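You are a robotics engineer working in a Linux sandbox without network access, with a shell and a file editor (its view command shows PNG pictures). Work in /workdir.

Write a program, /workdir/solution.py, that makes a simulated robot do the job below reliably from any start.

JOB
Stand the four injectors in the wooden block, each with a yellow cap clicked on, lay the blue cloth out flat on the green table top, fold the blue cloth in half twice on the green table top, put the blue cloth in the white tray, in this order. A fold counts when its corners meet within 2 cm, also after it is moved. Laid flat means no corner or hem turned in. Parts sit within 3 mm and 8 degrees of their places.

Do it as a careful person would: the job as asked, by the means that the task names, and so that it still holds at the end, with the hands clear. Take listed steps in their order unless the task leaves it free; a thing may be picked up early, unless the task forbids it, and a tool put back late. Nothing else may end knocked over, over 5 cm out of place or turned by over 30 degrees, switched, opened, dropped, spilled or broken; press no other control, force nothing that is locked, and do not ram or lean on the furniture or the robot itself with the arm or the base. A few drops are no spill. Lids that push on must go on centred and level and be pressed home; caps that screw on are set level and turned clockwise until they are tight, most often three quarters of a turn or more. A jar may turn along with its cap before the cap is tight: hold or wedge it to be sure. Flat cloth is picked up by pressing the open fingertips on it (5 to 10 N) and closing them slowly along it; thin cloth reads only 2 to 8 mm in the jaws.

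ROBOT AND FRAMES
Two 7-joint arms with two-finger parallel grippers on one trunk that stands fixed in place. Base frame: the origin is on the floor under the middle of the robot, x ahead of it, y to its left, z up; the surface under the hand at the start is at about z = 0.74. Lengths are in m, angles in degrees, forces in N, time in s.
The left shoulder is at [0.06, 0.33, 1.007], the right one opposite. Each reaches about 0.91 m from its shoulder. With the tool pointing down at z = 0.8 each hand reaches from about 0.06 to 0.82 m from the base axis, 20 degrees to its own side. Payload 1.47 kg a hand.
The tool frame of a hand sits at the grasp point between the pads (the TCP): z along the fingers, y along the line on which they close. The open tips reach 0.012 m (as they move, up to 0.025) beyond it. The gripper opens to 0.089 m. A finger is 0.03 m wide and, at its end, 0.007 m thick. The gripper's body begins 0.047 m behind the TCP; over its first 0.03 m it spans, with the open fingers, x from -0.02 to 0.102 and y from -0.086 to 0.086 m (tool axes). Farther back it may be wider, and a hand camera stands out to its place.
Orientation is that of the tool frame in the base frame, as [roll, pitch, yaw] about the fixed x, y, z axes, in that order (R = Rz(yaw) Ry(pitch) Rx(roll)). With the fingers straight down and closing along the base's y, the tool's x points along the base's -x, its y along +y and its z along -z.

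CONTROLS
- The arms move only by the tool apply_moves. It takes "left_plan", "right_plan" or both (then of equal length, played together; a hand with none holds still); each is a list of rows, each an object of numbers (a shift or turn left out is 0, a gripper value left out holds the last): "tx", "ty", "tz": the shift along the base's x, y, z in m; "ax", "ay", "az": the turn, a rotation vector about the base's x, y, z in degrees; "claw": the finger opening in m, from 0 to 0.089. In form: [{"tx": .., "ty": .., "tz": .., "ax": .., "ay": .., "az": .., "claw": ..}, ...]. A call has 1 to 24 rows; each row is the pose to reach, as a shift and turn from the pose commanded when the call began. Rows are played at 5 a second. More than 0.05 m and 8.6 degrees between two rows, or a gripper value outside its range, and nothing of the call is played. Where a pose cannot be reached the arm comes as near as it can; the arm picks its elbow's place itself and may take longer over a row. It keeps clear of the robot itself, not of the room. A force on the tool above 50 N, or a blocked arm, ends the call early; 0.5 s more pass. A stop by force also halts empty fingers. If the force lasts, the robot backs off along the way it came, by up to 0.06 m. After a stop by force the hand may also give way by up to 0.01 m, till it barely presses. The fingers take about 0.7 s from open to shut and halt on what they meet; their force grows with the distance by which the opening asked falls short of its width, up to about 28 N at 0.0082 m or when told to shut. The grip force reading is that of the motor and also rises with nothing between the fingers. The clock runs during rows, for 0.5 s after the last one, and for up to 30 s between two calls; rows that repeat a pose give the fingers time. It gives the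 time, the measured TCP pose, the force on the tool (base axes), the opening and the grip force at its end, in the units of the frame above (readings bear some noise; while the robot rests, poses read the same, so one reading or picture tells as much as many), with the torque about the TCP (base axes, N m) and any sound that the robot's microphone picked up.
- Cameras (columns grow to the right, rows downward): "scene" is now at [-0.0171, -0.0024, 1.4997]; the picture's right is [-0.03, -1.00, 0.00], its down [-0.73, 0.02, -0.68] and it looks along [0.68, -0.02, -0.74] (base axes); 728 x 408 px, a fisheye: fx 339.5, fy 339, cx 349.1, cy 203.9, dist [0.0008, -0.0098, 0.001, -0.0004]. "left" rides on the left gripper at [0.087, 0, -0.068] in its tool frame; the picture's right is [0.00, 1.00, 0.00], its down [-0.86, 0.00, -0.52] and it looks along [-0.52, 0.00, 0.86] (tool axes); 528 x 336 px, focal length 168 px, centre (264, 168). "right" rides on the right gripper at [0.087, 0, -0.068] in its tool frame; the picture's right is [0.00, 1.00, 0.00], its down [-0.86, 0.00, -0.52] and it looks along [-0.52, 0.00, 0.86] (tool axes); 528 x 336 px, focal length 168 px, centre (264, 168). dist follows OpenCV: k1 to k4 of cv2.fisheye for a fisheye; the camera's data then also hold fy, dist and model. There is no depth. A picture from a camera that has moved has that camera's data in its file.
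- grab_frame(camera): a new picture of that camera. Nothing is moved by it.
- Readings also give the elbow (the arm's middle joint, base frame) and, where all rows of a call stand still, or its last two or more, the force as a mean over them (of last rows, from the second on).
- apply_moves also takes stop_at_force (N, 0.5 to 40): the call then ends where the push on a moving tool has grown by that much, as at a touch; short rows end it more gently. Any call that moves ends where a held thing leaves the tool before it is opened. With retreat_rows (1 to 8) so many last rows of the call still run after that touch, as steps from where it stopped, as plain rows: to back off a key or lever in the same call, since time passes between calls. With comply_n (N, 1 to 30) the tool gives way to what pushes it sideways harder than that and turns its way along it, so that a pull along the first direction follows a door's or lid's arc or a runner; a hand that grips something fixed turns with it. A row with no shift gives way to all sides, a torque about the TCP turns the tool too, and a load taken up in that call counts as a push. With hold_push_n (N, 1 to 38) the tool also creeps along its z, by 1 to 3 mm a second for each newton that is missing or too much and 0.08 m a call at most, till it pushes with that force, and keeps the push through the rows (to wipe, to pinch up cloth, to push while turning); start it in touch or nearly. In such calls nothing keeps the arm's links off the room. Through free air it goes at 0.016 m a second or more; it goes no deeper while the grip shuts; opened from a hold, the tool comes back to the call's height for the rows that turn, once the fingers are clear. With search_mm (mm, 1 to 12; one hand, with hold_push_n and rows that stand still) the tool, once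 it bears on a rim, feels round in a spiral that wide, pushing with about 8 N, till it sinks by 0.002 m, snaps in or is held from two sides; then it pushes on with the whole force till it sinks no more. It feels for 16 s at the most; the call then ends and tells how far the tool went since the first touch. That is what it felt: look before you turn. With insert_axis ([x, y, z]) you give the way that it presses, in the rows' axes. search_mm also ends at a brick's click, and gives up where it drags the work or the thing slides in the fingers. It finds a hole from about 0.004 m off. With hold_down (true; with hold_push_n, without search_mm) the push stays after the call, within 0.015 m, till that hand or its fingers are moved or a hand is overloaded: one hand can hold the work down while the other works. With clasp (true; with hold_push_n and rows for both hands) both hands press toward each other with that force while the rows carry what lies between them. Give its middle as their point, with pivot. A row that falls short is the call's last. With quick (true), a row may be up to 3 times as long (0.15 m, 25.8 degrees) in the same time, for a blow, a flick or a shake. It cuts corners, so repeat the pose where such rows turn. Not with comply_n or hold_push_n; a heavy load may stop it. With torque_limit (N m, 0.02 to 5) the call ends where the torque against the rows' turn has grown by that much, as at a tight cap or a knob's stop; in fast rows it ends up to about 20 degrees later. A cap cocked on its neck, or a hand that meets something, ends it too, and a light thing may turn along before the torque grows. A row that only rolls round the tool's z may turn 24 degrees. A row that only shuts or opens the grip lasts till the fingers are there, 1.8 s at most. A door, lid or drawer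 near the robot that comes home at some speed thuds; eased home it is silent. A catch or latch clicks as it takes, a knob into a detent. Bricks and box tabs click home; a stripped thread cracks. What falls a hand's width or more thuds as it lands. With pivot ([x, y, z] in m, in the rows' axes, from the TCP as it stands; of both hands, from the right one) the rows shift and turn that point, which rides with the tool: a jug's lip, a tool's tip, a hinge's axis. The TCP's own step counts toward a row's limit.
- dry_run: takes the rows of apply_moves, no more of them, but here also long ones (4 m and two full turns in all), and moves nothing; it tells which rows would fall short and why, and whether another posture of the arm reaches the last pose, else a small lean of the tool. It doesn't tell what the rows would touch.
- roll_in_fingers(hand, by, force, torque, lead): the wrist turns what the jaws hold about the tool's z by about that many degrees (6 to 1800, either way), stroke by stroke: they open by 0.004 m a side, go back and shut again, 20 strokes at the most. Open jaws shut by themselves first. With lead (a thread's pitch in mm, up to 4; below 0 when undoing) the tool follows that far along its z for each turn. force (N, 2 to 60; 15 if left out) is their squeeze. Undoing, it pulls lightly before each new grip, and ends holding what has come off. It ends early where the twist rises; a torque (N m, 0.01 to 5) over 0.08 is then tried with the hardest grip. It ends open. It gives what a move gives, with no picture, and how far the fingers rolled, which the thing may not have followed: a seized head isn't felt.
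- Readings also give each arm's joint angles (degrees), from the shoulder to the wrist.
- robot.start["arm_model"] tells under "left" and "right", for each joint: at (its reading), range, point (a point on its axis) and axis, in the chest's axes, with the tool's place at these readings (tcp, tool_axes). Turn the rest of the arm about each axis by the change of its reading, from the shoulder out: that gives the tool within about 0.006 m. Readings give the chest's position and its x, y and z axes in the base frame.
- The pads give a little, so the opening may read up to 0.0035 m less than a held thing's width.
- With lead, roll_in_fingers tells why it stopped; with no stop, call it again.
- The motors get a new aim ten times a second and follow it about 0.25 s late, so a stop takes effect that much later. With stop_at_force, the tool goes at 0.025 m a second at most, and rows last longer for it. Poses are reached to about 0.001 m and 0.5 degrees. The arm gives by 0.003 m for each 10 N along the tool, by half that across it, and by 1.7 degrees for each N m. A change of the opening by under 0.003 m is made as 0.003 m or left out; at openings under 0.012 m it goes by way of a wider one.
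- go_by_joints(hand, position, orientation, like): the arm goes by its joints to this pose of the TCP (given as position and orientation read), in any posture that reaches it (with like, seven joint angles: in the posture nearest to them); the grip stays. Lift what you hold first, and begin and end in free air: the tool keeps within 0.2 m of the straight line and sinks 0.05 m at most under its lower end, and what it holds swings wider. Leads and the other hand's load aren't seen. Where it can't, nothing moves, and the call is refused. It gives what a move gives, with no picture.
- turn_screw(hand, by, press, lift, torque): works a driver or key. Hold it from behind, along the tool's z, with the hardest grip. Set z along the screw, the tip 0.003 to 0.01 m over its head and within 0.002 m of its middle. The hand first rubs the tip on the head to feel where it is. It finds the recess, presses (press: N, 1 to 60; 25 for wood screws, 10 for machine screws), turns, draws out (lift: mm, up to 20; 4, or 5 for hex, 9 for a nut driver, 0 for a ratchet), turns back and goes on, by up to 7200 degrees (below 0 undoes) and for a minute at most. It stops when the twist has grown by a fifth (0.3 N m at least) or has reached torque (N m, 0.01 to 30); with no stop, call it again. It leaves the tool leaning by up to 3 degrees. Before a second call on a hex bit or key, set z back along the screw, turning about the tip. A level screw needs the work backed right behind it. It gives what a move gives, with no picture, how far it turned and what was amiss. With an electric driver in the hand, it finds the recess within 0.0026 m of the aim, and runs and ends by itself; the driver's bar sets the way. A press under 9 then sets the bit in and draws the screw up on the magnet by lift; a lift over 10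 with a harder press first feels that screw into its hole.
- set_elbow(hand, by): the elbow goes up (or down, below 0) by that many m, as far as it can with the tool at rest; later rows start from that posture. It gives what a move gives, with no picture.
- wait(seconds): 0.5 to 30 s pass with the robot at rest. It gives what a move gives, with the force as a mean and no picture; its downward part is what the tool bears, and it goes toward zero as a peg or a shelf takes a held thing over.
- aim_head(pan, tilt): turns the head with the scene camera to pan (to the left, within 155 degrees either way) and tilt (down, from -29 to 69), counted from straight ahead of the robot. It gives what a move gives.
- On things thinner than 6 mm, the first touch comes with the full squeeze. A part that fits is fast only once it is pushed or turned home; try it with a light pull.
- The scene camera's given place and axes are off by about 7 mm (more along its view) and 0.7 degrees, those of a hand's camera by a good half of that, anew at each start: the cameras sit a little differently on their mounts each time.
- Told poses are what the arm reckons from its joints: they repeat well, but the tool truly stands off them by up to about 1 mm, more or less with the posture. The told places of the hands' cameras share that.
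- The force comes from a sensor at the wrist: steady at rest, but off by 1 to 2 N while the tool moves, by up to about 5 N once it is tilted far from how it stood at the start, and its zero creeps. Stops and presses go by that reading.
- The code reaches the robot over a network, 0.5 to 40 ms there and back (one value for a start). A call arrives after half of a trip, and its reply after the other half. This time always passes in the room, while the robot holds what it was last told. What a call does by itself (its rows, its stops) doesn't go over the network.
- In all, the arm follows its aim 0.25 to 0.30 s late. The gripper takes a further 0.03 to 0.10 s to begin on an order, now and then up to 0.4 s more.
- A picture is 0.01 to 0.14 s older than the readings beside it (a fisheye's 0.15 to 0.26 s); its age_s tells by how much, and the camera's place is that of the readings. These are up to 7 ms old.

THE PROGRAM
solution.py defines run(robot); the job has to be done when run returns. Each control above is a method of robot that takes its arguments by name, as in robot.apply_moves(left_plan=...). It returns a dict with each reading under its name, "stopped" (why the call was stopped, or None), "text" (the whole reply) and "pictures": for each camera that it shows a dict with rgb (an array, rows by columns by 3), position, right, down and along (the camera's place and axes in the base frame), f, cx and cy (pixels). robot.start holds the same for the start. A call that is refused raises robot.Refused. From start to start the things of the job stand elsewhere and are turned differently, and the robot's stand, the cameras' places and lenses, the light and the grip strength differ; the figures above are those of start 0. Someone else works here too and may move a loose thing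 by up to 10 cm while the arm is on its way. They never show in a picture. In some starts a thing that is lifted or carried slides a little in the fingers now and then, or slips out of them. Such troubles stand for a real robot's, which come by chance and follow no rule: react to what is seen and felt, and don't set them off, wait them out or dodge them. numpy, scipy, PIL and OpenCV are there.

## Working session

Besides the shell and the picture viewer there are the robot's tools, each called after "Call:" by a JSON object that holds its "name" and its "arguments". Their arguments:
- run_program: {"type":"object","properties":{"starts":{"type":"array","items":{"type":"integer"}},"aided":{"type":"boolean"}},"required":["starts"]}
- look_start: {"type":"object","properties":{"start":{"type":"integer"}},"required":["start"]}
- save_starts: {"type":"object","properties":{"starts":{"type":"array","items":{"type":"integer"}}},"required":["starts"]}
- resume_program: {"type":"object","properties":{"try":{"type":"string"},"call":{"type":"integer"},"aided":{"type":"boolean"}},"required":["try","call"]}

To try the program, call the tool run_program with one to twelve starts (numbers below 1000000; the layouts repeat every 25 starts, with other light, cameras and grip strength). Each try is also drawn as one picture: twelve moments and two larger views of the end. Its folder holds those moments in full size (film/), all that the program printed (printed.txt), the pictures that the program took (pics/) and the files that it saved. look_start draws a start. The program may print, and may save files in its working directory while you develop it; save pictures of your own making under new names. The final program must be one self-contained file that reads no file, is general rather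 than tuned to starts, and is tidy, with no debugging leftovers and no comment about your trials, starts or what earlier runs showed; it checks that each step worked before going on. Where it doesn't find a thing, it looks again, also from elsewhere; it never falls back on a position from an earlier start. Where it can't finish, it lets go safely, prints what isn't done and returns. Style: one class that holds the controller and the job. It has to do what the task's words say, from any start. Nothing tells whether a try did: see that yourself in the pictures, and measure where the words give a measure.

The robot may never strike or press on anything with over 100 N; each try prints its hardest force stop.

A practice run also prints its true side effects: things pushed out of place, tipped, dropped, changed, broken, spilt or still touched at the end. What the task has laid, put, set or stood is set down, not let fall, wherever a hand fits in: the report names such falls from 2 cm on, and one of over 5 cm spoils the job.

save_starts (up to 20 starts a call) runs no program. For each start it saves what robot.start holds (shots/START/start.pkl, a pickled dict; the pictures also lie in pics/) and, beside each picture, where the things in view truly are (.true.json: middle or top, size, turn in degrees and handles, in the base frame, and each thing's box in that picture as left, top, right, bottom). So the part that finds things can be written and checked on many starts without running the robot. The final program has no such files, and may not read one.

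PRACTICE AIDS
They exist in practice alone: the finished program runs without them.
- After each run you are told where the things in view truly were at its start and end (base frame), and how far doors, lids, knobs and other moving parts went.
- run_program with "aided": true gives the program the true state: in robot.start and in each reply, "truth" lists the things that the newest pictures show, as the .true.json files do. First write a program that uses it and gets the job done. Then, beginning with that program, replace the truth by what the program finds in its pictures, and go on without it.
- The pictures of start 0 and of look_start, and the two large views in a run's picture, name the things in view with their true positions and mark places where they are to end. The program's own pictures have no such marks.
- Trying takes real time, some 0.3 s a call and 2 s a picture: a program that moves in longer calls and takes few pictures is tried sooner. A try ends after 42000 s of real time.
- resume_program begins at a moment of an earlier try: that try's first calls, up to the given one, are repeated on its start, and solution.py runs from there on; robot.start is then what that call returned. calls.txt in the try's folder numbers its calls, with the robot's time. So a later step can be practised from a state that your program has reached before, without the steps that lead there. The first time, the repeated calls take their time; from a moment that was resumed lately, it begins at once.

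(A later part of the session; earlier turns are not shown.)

```bash
cd /workdir; wc -l dev/*.py; cat dev/00_head.py
```

```text
    90 dev/00_head.py
   117 dev/02_pictures.py
    93 dev/03_shapes.py
   300 dev/04_finding.py
   102 dev/05_planning.py
   184 dev/10_motion.py
   168 dev/11_looking.py
   164 dev/12_handling.py
   216 dev/13_injectors.py
    33 dev/base0.py
     8 dev/build.py
  1487 dev/built.py
    43 dev/dbg.py
    30 dev/e1.py
    23 dev/e10.py
    14 dev/e11.py
    33 dev/e12.py
     7 dev/e13.py
    54 dev/e2.py
    26 dev/e3.py
    13 dev/e4.py
    15 dev/e5.py
    16 dev/e6.py
    24 dev/e7.py
    14 dev/e8.py
     9 dev/e9.py
     0 dev/ecommon.py
    15 dev/mont.py
     9 dev/show.py
    15 dev/t1.py
    37 dev/t2.py
    23 dev/tcommon.py
  3382 total
"""Stand four capped injectors in the block, then spread, fold and put away the blue cloth."""
from functools import lru_cache
from itertools import combinations, product
from types import SimpleNamespace as Record

import cv2
import numpy as np
from scipy import ndimage
from scipy.optimize import least_squares, minimize
from scipy.spatial.transform import Rotation

HANDS = ("left", "right")
OTHER = {"left": "right", "right": "left"}
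SIDE = {"left": 1.0, "right": -1.0}
UP = np.array([0.0, 0.0, 1.0])
DOWN = np.diag([1.0, -1.0, -1.0])
OPEN = 0.089
TIP = 0.025
CAMERA_AT = np.array([0.087, 0.0, -0.068])
CAMERA_AXES = np.array([[0.0, 1.0, 0.0], [-0.8557, 0.0, -0.5175], [-0.5175, 0.0, 0.8557]]).T
TABLE_COLOUR = np.array([86, 110, 90], np.float32)


class Trouble(Exception):
    """A step could not be done."""


# ---------------------------------------------------------------------- geometry

def unit(v):
    v = np.asarray(v, float)
    return v / max(np.linalg.norm(v), 1e-12)


def apart(a, b):
    """The level distance between two places."""
    return float(np.hypot(a[0] - b[0], a[1] - b[1]))


def heading(degrees):
    return np.array([np.cos(np.radians(degrees)), np.sin(np.radians(degrees)), 0.0])


def bearing(v):
    return float(np.degrees(np.arctan2(v[1], v[0])))


def wrap(degrees, period=360.0):
    return (degrees + period / 2) % period - period / 2


def at(xy, z):
    return np.array([xy[0], xy[1], z], float)


def spin(vector):
    """The rotation matrix of a rotation vector in radians."""
    return cv2.Rodrigues(np.asarray(vector, float))[0]


def attitude(yaw, pitch=0.0, roll=0.0):
    """Tool axes, counted from fingers down and camera ahead; a pitch below 0 points the fingers ahead."""
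    return Rotation.from_euler("ZYX", [yaw, pitch, roll], degrees=True).as_matrix() @ DOWN


def tip_reach(opening):
    """How far the fingertips stand beyond the TCP at this opening."""
    return -0.030 + np.sqrt(0.055 ** 2 - (opening / 2 - 0.009) ** 2)


def arm_chain(model, joints):
    """The tool's place and axes in the chest's frame, and the Jacobian, at these joint angles."""
    turn, shift, points, axes = np.eye(3), np.zeros(3), [], []
    for point, axis, change in zip(model.point, model.axis, np.radians(joints - model.at)):
        points.append(turn @ point + shift)
        axes.append(turn @ axis)
        turn = turn @ spin(axis * change)
        shift = points[-1] - turn @ point
    place = turn @ model.tcp + shift
    return place, turn @ model.tool_axes.T, np.hstack([np.cross(axes, place - points), axes]).T


def strain(joints):
    """0 for a posture at ease, 1 and more near a joint's end, full stretch or the straight wrist."""
    if joints is None:
        return np.inf
    return max(0.0, (-joints[1] - 30) / 35, (joints[3] - 135) / 35, (75 - joints[3]) / 35,
               (abs(joints[4]) - 60) / 60, (50 - joints[5]) / 30, (joints[5] - 125) / 30,
               (abs(joints[6]) - 125) / 40)
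```

```bash
cd /workdir; cat dev/02_pictures.py dev/03_shapes.py dev/04_finding.py
```

```text
# ---------------------------------------------------------------------- pictures

@lru_cache(maxsize=None)
def gripper_mask():
    """The pixels of a hand's picture that its own open gripper leaves free."""
    mask = np.ones((336, 528), np.uint8)
    outline = np.array([(0, 336), (0, 300), (85, 285), (128, 232), (168, 197), (198, 197), (206, 232), (180, 275)])
    cv2.fillPoly(mask, [np.vstack([outline, (outline * [-1, 1] + [528, 0])[::-1]]).astype(np.int32)], 0)
    return mask > 0


def make_view(picture, error, gain=1.0):
    """A picture with its camera's place and axes corrected by the error of the mount."""
    told = np.array([picture["right"], picture["down"], picture["along"]], float).T
    rgb = np.minimum(np.asarray(picture["rgb"], np.float32) * gain, 255 * np.min(gain))
    return Record(picture=picture, rgb=rgb, free=gripper_mask(),
                  place=np.asarray(picture["position"], float) + told @ error[:3], axes=told @ spin(error[3:]),
                  f=picture["f"], centre=np.array([picture["cx"], picture["cy"]]) - 0.5)


def project(view, points):
    local = (np.asarray(points) - view.place) @ view.axes
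    return view.centre + view.f * local[..., :2] / np.maximum(local[..., 2:], 1e-3)


def rays(view, pixels):
    flat = (np.asarray(pixels, float) - view.centre) / view.f
    return np.concatenate([flat, np.ones_like(flat[..., :1])], axis=-1) @ view.axes.T


def on_level(view, pixels, z):
    """Where the rays through these pixels meet the level z."""
    ray = rays(view, pixels)
    return view.place + ray * (z - view.place[2]) / np.minimum(ray[..., 2:], -1e-3)


def sample(image, pixels):
    """An image's values at these pixels, 0 outside it."""
    grid = np.asarray(pixels, np.float32)
    flat = grid if grid.ndim == 3 else grid.reshape(1, -1, 2)
    values = cv2.remap(image.astype(np.float32, copy=False), flat, None, cv2.INTER_LINEAR)
    return values.reshape(grid.shape[:-1] + image.shape[2:])


def level_grid(middle, half, step):
    """Places on the level of a middle point; rows run along x, columns along y."""
    along_x, along_y = (np.arange(-round(h / step), round(h / step) + 1) * step for h in np.broadcast_to(half, 2))
    return np.asarray(middle, float) + np.stack(np.meshgrid(along_x, along_y, [0.0], indexing="ij"), axis=-1)[:, :, 0]


def from_above(view, grid):
    """The colours that a view shows at the places of a grid, and which of these it sees."""
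    pixels = project(view, grid)
    return sample(view.rgb, pixels), sample(view.free, pixels) > 0.99


def tints(rgb):
    """Red against green and blue against green, both free of brightness."""
    logs = np.log(rgb + 6.0)
    return logs[..., 0] - logs[..., 1], logs[..., 2] - logs[..., 1]


def is_green(rgb):
    red, blue = tints(rgb)
    return (red < -0.12) & (blue < -0.06) & (rgb[..., 1] > 25)


def table_matches(views, middle):
    """Pixel pairs that show the same spot of the table's pattern in two views."""
    grid = level_grid(middle, 0.17, 0.001)
    maps = []
    for view in views:
        rgb, seen = from_above(view, grid)
        pattern = np.dstack([tints(rgb)[0], np.log(rgb.sum(axis=-1) + 18.0)])
        pattern = cv2.GaussianBlur(pattern, (0, 0), 1.2) - cv2.GaussianBlur(pattern, (0, 0), 7.0)
        plain = cv2.blur(is_green(rgb).astype(np.float32), (41, 41)) > 0.45
        near = np.linalg.norm(grid - view.place, axis=-1) < 0.34
        maps.append((pattern, ndimage.minimum_filter(seen, 51, mode="constant") & plain & near))
    matches = []
    for a, b in combinations(range(len(views)), 2):
        usable = maps[a][1] & maps[b][1]
        usable[:36] = usable[-36:] = usable[:, :36] = usable[:, -36:] = False
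        spots = cv2.goodFeaturesToTrack(maps[a][0][..., 0].copy(), 40, 0.02, 16, mask=usable.astype(np.uint8), blockSize=15)
        for column, row in [] if spots is None else spots[:, 0].astype(int):
            patch = maps[a][0][row - 17:row + 18, column - 17:column + 18]
            score = cv2.matchTemplate(maps[b][0][row - 35:row + 36, column - 35:column + 36], patch, cv2.TM_CCOEFF_NORMED)
            i, k = np.unravel_index(np.argmax(score), score.shape)
            if score[i, k] > 0.7 and 0 < i < 36 and 0 < k < 36:
                fine = [(s[0] - s[2]) / (2 * (s[0] - 2 * s[1] + s[2]) - 1e-9) for s in (score[i - 1:i + 2, k], score[i, k - 1:k + 2])]
                moved = grid[row, column] + at(np.add(fine, [i - 18, k - 18]) * 0.001, 0)
                matches.append((a, b, *project(views[a], grid[row, column]), *project(views[b], moved)))
    return np.array(matches).reshape(-1, 6)


def mount_error(pictures, middle):
    """The camera's shift and turn on its mount that make its views of the table agree, and how well they do."""
    error = np.zeros(6)
    for _ in range(2):
        views = [make_view(picture, error) for picture in pictures]
        matches = table_matches(views, middle)
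        if len(matches) < 25:
            return error, np.inf

        def misfit(trial):
            ends = np.zeros((2, len(matches), 3))
            for index, picture in enumerate(pictures):
                view = make_view(picture, trial)
                for end in range(2):
                    own = matches[:, end] == index
                    ends[end, own] = on_level(view, matches[own, 2 + 2 * end:4 + 2 * end], middle[2])
            return np.r_[(ends[0] - ends[1])[:, :2].ravel() / 0.0005, trial / np.repeat([0.004, 0.008], 3)]

        fit = least_squares(misfit, error, loss="soft_l1", x_scale=0.005)
        error = fit.x
    return error, float(np.median(np.abs(fit.fun)) * 0.0005)


# ---------------------------------------------------------------------- shapes

# Round things as stacked cylinders (from, to, radius) along an axis that points up when they stand.
PROFILES = {"injector": np.array([(-45, -30, 3.5), (-30, -1.5, 9.5), (-1.5, 29, 12), (29, 35, 8), (35, 45, 6)]) / 1000,
            "cap": np.array([(-7, 7, 8.5)]) / 1000}
SIZES = {"block": (0.054, 0.184, 0.050), "rack": (0.0365, 0.182, 0.048), "board": (0.270, 0.200, 0.012),
         "tray": (0.235, 0.235, 0.022), "basket": (0.264, 0.290, 0.045)}
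RACK_ON_BOARD = 0.090
HOLES = np.array([0.069, 0.023, -0.023, -0.069])
HOLE_RADIUS = 0.010


def make_box(top, yaw, size):
    """An upright box, given by the middle of its top."""
    half = np.asarray(size, float) / 2
    return Record(top=np.asarray(top, float), yaw=yaw, half=half, place=top - half * UP, turn=spin(UP * np.radians(yaw)))


def make_thing(kind, place, axis, seat=("loose", 0)):
    return Record(kind=kind, place=np.asarray(place, float), axis=unit(axis), seat=seat, misfit=9.0, sound=False, sure=0.0, cost=0.0)


def holes_of(box):
    return box.top + np.outer(HOLES, box.turn[:, 1])


def rack_parts(rack):
    """The two plates of the rack as one slab, and its two end walls."""
    depth, length, height = 2 * rack.half
    return [make_box(rack.top, rack.yaw, (depth, length, 0.024))] + [
        make_box(rack.top + rack.turn[:, 1] * side * (length / 2 - 0.002), rack.yaw, (depth, 0.004, height)) for side in (1, -1)]


def box_distance(box, points):
    beyond = np.abs((points - box.place) @ box.turn) - box.half
    return np.linalg.norm(np.maximum(beyond, 0), axis=-1) + np.minimum(beyond.max(axis=-1), 0)


def thing_distance(thing, points):
    along = (points - thing.place) @ thing.axis
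    across = np.sqrt(np.maximum(((points - thing.place) ** 2).sum(axis=-1) - along ** 2, 0))
    nearest = np.inf
    for low, high, radius in PROFILES[thing.kind]:
        ends, side = np.maximum(low - along, along - high), across - radius
        nearest = np.minimum(nearest, np.hypot(np.maximum(ends, 0), np.maximum(side, 0)) + np.minimum(np.maximum(ends, side), 0))
    return nearest


def depth_below(kind, rise):
    """How far a thing reaches below its middle when its axis has this upward part."""
    low, high, radius = PROFILES[kind].T
    rise = np.asarray(rise, float)[..., None]
    return (np.maximum(-low * rise, -high * rise) + radius * np.sqrt(np.maximum(1 - rise ** 2, 0))).max(axis=-1)


def frame_of(axis):
    """Axes whose third is the given one and whose first is level."""
    level = unit(np.cross(UP, axis)) if abs(axis[2]) < 0.999 else unit(np.cross([0.0, 1.0, 0.0], axis))
    return np.column_stack([level, np.cross(axis, level), axis])


def skin_of(thing):
    """Points on the surface of a thing."""
    ring = np.array([heading(angle) for angle in range(0, 360, 45)])
    local = [ring * radius + UP * along for low, high, radius in PROFILES[thing.kind] for along in np.linspace(low, high, 3)]
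    return thing.place + np.vstack(local) @ frame_of(thing.axis).T


def entry_depth(box, origin, directions):
    """How far rays run before they enter a box; infinite for those that miss it."""
    start, slope = (origin - box.place) @ box.turn, directions @ box.turn + 1e-9
    one, two = (-box.half - start) / slope, (box.half - start) / slope
    enter, leave = np.minimum(one, two).max(axis=-1), np.maximum(one, two).min(axis=-1)
    return np.where((enter < leave) & (enter > 0), enter, np.inf)


def outline_distance(thing, origin, directions):
    """How far rays of unit length pass outside a thing (below 0: through it)."""
    offset = thing.place - origin
    miss = directions * (directions @ offset)[:, None] - offset
    facing = directions @ thing.axis
    sine = np.sqrt(np.maximum(1 - facing ** 2, 1e-6))
    along = miss @ thing.axis / sine
    across = np.sqrt(np.maximum((miss ** 2).sum(axis=1) - along ** 2, 0))
    angles = np.radians([0, 12, 28, 48, 69, 90])[:, None]
    girth = np.sqrt((np.cos(angles) * facing) ** 2 + np.sin(angles) ** 2)
    nearest = np.inf
    for low, high, radius in PROFILES[thing.kind]:
        past = np.maximum(low * sine - along, along - high * sine)
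        nearest = np.minimum(nearest, (past * np.cos(angles) + across * np.sin(angles) - radius * girth).max(axis=0))
    return nearest


# ---------------------------------------------------------------------- finding things

def ramp(value, low, high):
    return np.clip((value - low) / (high - low), 0, 1)


def enclosed(mask):
    return (ndimage.binary_fill_holes(mask) & ~mask).astype(np.float32)


def read_colours(view):
    """Give a view a map for each colour that tells things apart."""
    red, blue = tints(cv2.GaussianBlur(view.rgb, (0, 0), 0.6))
    view.light = view.rgb.mean(axis=-1)
    grey = np.exp(-(red ** 2 + blue ** 2) / 0.15 ** 2)
    yellow = ramp(-blue - red, 0.25, 0.45) * ramp(-blue, 0.3, 0.42) * ramp(red, -0.16, -0.06) * ramp(view.light, 10, 20)
    view.maps = {"injector": ramp(grey, 0.15, 0.6),
                 "cap": np.maximum(cv2.morphologyEx(yellow, cv2.MORPH_CLOSE, np.ones((3, 3))), enclosed(yellow > 0.5)),
                 "steel": ramp(grey, 0.15, 0.6) * ramp(view.light, 55, 85),
                 "wood": np.exp(-((red - 0.3) ** 2 + (blue + 0.37) ** 2) / 0.17 ** 2) * ramp(view.light, 35, 60),
                 "blue": ramp(blue, 0.08, 0.2) * ramp(-red, 0.05, 0.15),
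                 "green": is_green(view.rgb).astype(np.float32)}
    return view


def evidence(views, colour, places):
    """How much of a colour the views show at these places, and how many of them see each."""
    total = count = 0.0
    for view in views:
        pixels = project(view, places)
        seen = sample(view.free, pixels)
        total, count = total + seen * sample(view.maps[colour], pixels), count + seen
    return total / np.maximum(count, 0.5), count


def box_pattern(name, places):
    """Weights for the colour at places on the level of a box's top, in the box's axes."""
    half = np.array(SIZES[name][:2]) / 2
    beyond = (np.abs(places[..., :2]) - half).max(axis=-1)
    parts = [((beyond < 0) & (beyond > (-0.012 if name == "basket" else -1)), 1.0), ((beyond > 0) & (beyond < 0.012), -0.6)]
    if name in ("block", "rack"):
        hole = np.hypot(places[..., :1], places[..., 1:2] - HOLES).min(axis=-1) < HOLE_RADIUS
        parts = [(parts[0][0] & ~hole, 1.0), parts[1], (hole, -0.6 if name == "block" else -0.1)]
    return sum(mask * weight / mask.sum() for mask, weight in parts).astype(np.float32)


def fit_edges(views, name, box):
    """The box moved till the outline of its top lies on edges of the pictures, and how clear these edges are."""
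    run = np.linspace(-0.85, 0.85, 24)
    sides = [(normal, np.roll(normal, 1)) for normal in np.array([(1, 0), (-1, 0), (0, 1), (0, -1)], float)]
    points = [at((normal + part * along) * box.half[:2], 0) for normal, along in sides for part in run]
    normals = [at(normal, 0) for normal, _ in sides for _ in run]
    if name in ("block", "rack"):
        for hole, angle in product(HOLES, range(0, 360, 30)):
            points.append([0, hole, 0] + heading(angle) * HOLE_RADIUS)
            normals.append(heading(angle))
    points, normals = np.array(points), np.array(normals)

    def moved(change):
        return make_box(box.top + at(change, 0) * 0.001, box.yaw + change[2] * 0.5, 2 * box.half)

    def dullness(change, reach):
        trial = moved(change)
        pairs = trial.top + np.stack([points + normals * reach, points - normals * reach]) @ trial.turn.T
        total = count = 0.0
        for view in views:
            pixels = project(view, pairs)
            (outer, inner), seen = sample(view.rgb, pixels), sample(view.free, pixels).min(axis=0)
            contrast = np.linalg.norm(outer - inner, axis=1) / (np.linalg.norm(outer + inner, axis=1) + 40)
            total, count = total + seen @ np.sqrt(contrast), count + seen.sum()
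        return -total / max(count, len(points) / 2)

    change = np.zeros(3)
    for reach, stride in ((0.003, 2.5), (0.001, 0.8)):
        simplex = change + np.vstack([np.zeros(3), np.eye(3) * stride])
        fit = minimize(dullness, change, args=(reach,), method="Nelder-Mead",
                       options={"initial_simplex": simplex, "xatol": 0.05, "fatol": 1e-3})
        change = fit.x
    return moved(change), -fit.fun + np.mean([dullness(change + off, 0.001) for off in ([5, 5, 0], [-5, -5, 0])])


def find_box(views, name, middle, reach, turns=range(-90, 90, 4)):
    """The box of this name whose top lies on the level of the middle and within reach of it, with its scores."""
    colour = {"block": "wood", "rack": "steel", "tray": "steel", "basket": "blue"}[name]
    step = 0.002 if name in ("block", "rack") else 0.004
    radius = np.hypot(*SIZES[name][:2]) / 2 + 0.015
    grid, patch = level_grid(middle, np.add(reach, radius), step), level_grid(np.zeros(3), radius, step)
    shown, best = evidence(views, colour, grid)[0].astype(np.float32), (-np.inf, None)
    for yaw in turns:
        score = cv2.matchTemplate(shown, box_pattern(name, patch @ spin(UP * np.radians(yaw))), cv2.TM_CCORR)
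        if score.max() > best[0]:
            row, column = np.add(np.unravel_index(np.argmax(score), score.shape), len(patch) // 2)
            best = (float(score.max()), make_box(grid[row, column], yaw, SIZES[name]))
    box, clearness = fit_edges(views, name, best[1])
    box.match, box.clearness = best[0], clearness
    return box


def table_edges(views, middle):
    """The lines (normal and offset) that bound the green top in front and on the right."""
    grid = level_grid(middle, (0.55, 0.9), 0.004)
    green = ndimage.binary_opening(evidence(views, "green", grid)[0] > 0.45, iterations=2)
    labels, count = ndimage.label(green)
    if count == 0:
        raise Trouble("the green table top is not in view")
    largest = green & (np.bincount(labels[green])[labels] > 150)
    corners = cv2.boxPoints(cv2.minAreaRect(grid[largest][:, :2].astype(np.float32))).astype(float)
    normals = np.array([unit(a + b - 2 * corners.mean(axis=0)) for a, b in zip(corners, np.roll(corners, 1, axis=0))])
    return np.column_stack([normals, (normals * corners).sum(axis=1)])[normals.sum(axis=1) < 0]


def inside_by(edges, places):
    """How far places lie inside the table's edges."""
    return (edges[:, 2] - np.asarray(places)[..., :2] @ edges[:, :2].T).min(axis=-1)


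def prepare(view, scene):
    """Work out for each pixel how far it can see, and whether an injector would stand out there."""
    directions = rays(view, np.dstack(np.indices(view.free.shape)[::-1]))
    view.directions = directions / np.linalg.norm(directions, axis=-1, keepdims=True)
    depths = {name: entry_depth(make_box(box.top + UP * 0.001, box.yaw, 2 * box.half + 0.003), view.place, view.directions)
              for name, box in scene.boxes.items() if name != "board"}
    rack = scene.boxes["rack"]
    solid = [entry_depth(box, view.place, view.directions) for box in (scene.boxes["board"], *rack_parts(rack))]
    view.depth = np.minimum.reduce([depths["block"], depths["basket"], *solid]).clip(0, 9).astype(np.float32)
    ground = view.place + directions * (scene.table - view.place[2]) / np.minimum(directions[..., 2:], -1e-3)
    plain = np.isinf(depths["rack"]) & np.isinf(depths["tray"]) & (inside_by(scene.edges, ground) > 0.008)
    view.telling = {"injector": view.free & plain, "cap": view.free.copy()}


def window(view, thing, margin):
    """The rows and columns of the pixels that pass near a thing, and how far outside it they pass."""
    pixels = project(view, skin_of(thing))
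    spare = margin * view.f / max((thing.place - view.place) @ view.axes[:, 2], 0.05) + 1
    low = np.clip(pixels.min(axis=0) - spare, 0, view.free.shape[::-1]).astype(int)
    high = np.clip(pixels.max(axis=0) + spare + 1, 0, view.free.shape[::-1]).astype(int)
    rows, columns = np.mgrid[low[1]:high[1], low[0]:high[0]].reshape(2, -1)
    outside = outline_distance(thing, view.place, view.directions[rows, columns])
    return rows[outside < margin], columns[outside < margin], outside[outside < margin]


def claim(views, thing):
    """Take the pixels of a known thing out of the search for others."""
    for view in views:
        rows, columns, _ = window(view, thing, 0.002)
        for kind, telling in view.telling.items():
            telling[rows, columns] &= (view.maps[kind][rows, columns] > 0.5) & (kind != thing.kind)


def fit_outline(views, thing, vary, count):
    """The thing, changed by vary, whose outline agrees best with its colour in the views."""
    patches = []
    for view in views:
        rows, columns, _ = window(view, thing, 0.007)
        distance = np.linalg.norm(thing.place - view.place)
        use = view.telling[thing.kind][rows, columns] & (view.depth[rows, columns] > distance - 0.008)
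        if use.sum() > 10:
            patches.append((view.place, view.directions[rows[use], columns[use]], 0.45 * distance / view.f,
                            view.maps[thing.kind][rows[use], columns[use]]))
    if not patches:
        return make_thing(thing.kind, thing.place, thing.axis)
    shown = np.concatenate([patch[3] for patch in patches])

    def drawn(change):
        trial = vary(thing, change)
        return np.concatenate([0.5 - 0.5 * np.tanh(outline_distance(trial, origin, directions) / (2 * blur))
                               for origin, directions, blur, _ in patches])

    fit = least_squares(lambda change: np.r_[drawn(change - 10) - shown, 0.05 * (change - 10)], np.full(count, 10.0),
                        diff_step=0.02, ftol=1e-3, xtol=1e-3, max_nfev=15)
    model = drawn(fit.x - 10)
    fitted = vary(thing, fit.x - 10)
    fitted.misfit = ((model - shown) ** 2).sum() / max(model.sum(), 1.0)
    fitted.sound = model @ shown > 0.75 * (model @ model) and fitted.misfit < 0.42 and model.sum() > 60
    return fitted


def freely(thing, change):
    frame = frame_of(thing.axis)
    return make_thing(thing.kind, thing.place + change[:3] * 0.001, thing.axis + frame[:, :2] @ change[3:] * 0.03)


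def on_its_level(thing, change):
    return make_thing(thing.kind, thing.place + at(change, 0) * 0.001, spin(UP * change[2] * 0.1) @ thing.axis)


def best_guess(views, scene, origin, direction):
    """The injector on a ray that agrees best with the views."""
    axes = np.array([heading(turn) * np.cos(rise) + UP * np.sin(rise) for rise in np.radians([-30, -15, -3, 8, 22, 37, 52, 66, 79, 90])
                     for turn in np.linspace(0, 360, max(int(40 * np.cos(rise)), 1), endpoint=False)])
    spots = origin + np.outer((scene.table + np.arange(0.012, 0.125, 0.006) - origin[2]) / direction[2], direction)
    places = spots[:, None, None] - np.arange(-0.02, 0.031, 0.008)[:, None, None] * axes
    axes = np.broadcast_to(axes, places.shape).reshape(-1, 3)
    places = places.reshape(-1, 3)
    height = places[:, 2] - depth_below("injector", axes[:, 2]) - scene.table
    perched = (axes[:, 2] > 0.85) & (box_distance(scene.boxes["block"], places - 0.04 * axes) < 0.003)
    keep = (height > -0.005) & ((height < 0.018) | perched)
    places, axes = places[keep], axes[keep]
    marks = np.array([(along, 0, 1) for along in (-41, -33, 33, 41)] + [(along, side, 1) for along in (-24, -12, 0, 12, 24) for side in (-6, 6)]
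                     + [(along, side, -0.5) for along in (-36, -18, 0, 18, 36) for side in (-17, 17)] + [(-53, 0, -1), (53, 0, -1)])
    total = np.zeros(len(places))
    for view in views:
        sight = places - view.place
        distance = np.linalg.norm(sight, axis=1, keepdims=True)
        across = np.cross(axes, sight / distance)
        sine = np.linalg.norm(across, axis=1, keepdims=True) + 1e-6
        pixels = project(view, places[:, None] + 0.001 * (marks[:, :1] * axes[:, None] + marks[:, 1:2] * (across / sine)[:, None]))
        told = sample(view.telling["injector"], pixels) * (sample(view.depth, pixels) > distance - 0.012)
        grey, steel = sample(view.maps["injector"], pixels), sample(view.maps["steel"], pixels)
        told[:, -2:] *= sine > 0.4
        total += (told * np.where(marks[:, 2] > 0, 2 * grey - 1, marks[:, 2] * grey)).sum(axis=1)
        total += ((told * (2 * steel - grey))[:, 4:14] @ np.sign(marks[4:14, 0])) * 0.3 * sine[:, 0]
    best = np.argmax(total)
    return make_thing("injector", places[best], axes[best])


def supports(scene, place):
    """The levels on which a thing at this place may rest."""
    board = scene.boxes["board"]
    beyond = (np.abs((place - board.top) @ board.turn) - board.half)[:2].max()
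    return [level for level, fits in ((scene.table, beyond > -0.004), (board.top[2], beyond < 0.004)) if fits]


def fit_injector(views, scene, guess):
    """The injector near a guess; one that lies flat is held to the level on which it lies."""
    found = fit_outline(views, fit_outline(views, guess, freely, 5), freely, 5)
    if found.sound and abs(found.axis[2]) < 0.17:
        resting = min((level + 0.0124 for level in supports(scene, found.place)), key=lambda z: abs(z - found.place[2]))
        flat = fit_outline(views, make_thing("injector", at(found.place, resting), found.axis * [1, 1, 0]), on_its_level, 3)
        if flat.misfit < 1.25 * found.misfit + 0.03:
            found = flat
    shine = evidence(views, "steel", found.place + np.outer([0.004, 0.012, 0.02, 0.028], found.axis))[0].max()
    found.sound = found.sound and shine > 0.3 and inside_by(scene.edges, found.place) > 0
    return found


def fit_cap(views, scene, spots):
    """The cap near one of these spots, standing, upside down or on its side."""
    fits = [fit_outline(views, make_thing("cap", at(spot, level + depth_below("cap", axis[2])), axis), on_its_level, 3)
            for spot, level in spots for axis in (UP, heading(0), heading(60), heading(120))]
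    cap = min(fits, key=lambda fit: fit.misfit)
    frame = frame_of(cap.axis)[:, :2].T
    ring = np.array([heading(angle)[:2] for angle in range(0, 360, 45)]) @ frame
    shade = {}
    for end in (1, -1):
        face, votes = cap.place + end * 0.007 * cap.axis, [(0.0, 0.02)]
        for view in views:
            sight = view.place - face
            facing, (bore, rim) = end * unit(sight) @ cap.axis, project(view, face + np.stack([ring * 0.003, ring * 0.0072]))
            if facing > 0.25 and sample(view.free, bore).min() > 0.9 and sample(view.depth, bore).min() > np.linalg.norm(sight):
                darker = 1 - sample(view.light, bore).mean() / max(np.median(sample(view.light, rim)), 1.0)
                votes.append((darker - 0.15, facing ** 2 * (0.15 / np.linalg.norm(sight)) ** 2))
        shade[end] = np.dot(*np.transpose(votes))
    cap.sure = abs(shade[1] - shade[-1])
    if shade[1] > shade[-1]:
        cap.axis = -cap.axis
    return cap


def find_loose(views, scene, kind, wanted):
    """Things of a kind that lie or stand about, found by explaining the thickest patches of their colour."""
    found, spent = [], [np.zeros(view.free.shape, np.uint8) for view in views]
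    for _ in range(wanted + 8):
        seeds = []
        for view, used in zip(views, spent):
            reach = (scene.table + 0.015 - view.place[2]) / np.minimum(view.directions[..., 2], -1e-3)
            ground = view.place + view.directions * reach[..., None]
            open_ground = (np.abs(ground[..., :2] - scene.area[0]) < scene.area[1]).all(axis=-1) & (view.depth > reach - 0.06)
            patch = (cv2.blur(view.maps[kind], (3, 3)) > 0.5) & view.telling[kind] & open_ground & (used == 0)
            thickness = cv2.distanceTransform(patch.astype(np.uint8), cv2.DIST_L2, 3) * reach.clip(0, 0.4) / view.f
            seeds.append((thickness.max(), np.unravel_index(np.argmax(thickness), thickness.shape)))
        index = int(np.argmax([seed[0] for seed in seeds]))
        view, (thickness, (row, column)) = views[index], seeds[index]
        if len(found) == wanted or thickness < (0.005 if kind == "injector" else 0.003):
            break
        cv2.circle(spent[index], (int(column), int(row)), 12, 1, -1)
        if kind == "injector":
            thing = fit_injector(views, scene, best_guess(views, scene, view.place, view.directions[row, column]))
        else:
            spots = [(on_level(view, [column, row], level + 0.008), level) for level in (scene.table, scene.boxes["board"].top[2])]
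            spots = [(spot, level) for spot, level in spots if level in supports(scene, spot)] or spots
            thing = fit_cap(views, scene, spots)
        if DEBUG: print('   try', kind, thing.place, thing.axis, 'mis %.2f' % thing.misfit, thing.sound, index, row, column)
        if thing.sound:
            found.append(thing)
            claim(views, thing)
    return found


def filled_holes(views, box):
    """Which holes of the block or the rack hold an injector."""
    disc = np.array([heading(angle) * radius for angle in range(0, 360, 45) for radius in (0.003, 0.007)])
    filled = []
    for hole in holes_of(box):
        shown = [(sample(np.maximum(view.maps["steel"], view.maps["cap"]), pixels)).mean() for view in views
                 for pixels in [project(view, hole + disc)] if sample(view.free, pixels).min() > 0.9]
        filled.append(float(np.quantile(shown, 0.25)) if shown else 0.0)
    return filled
```

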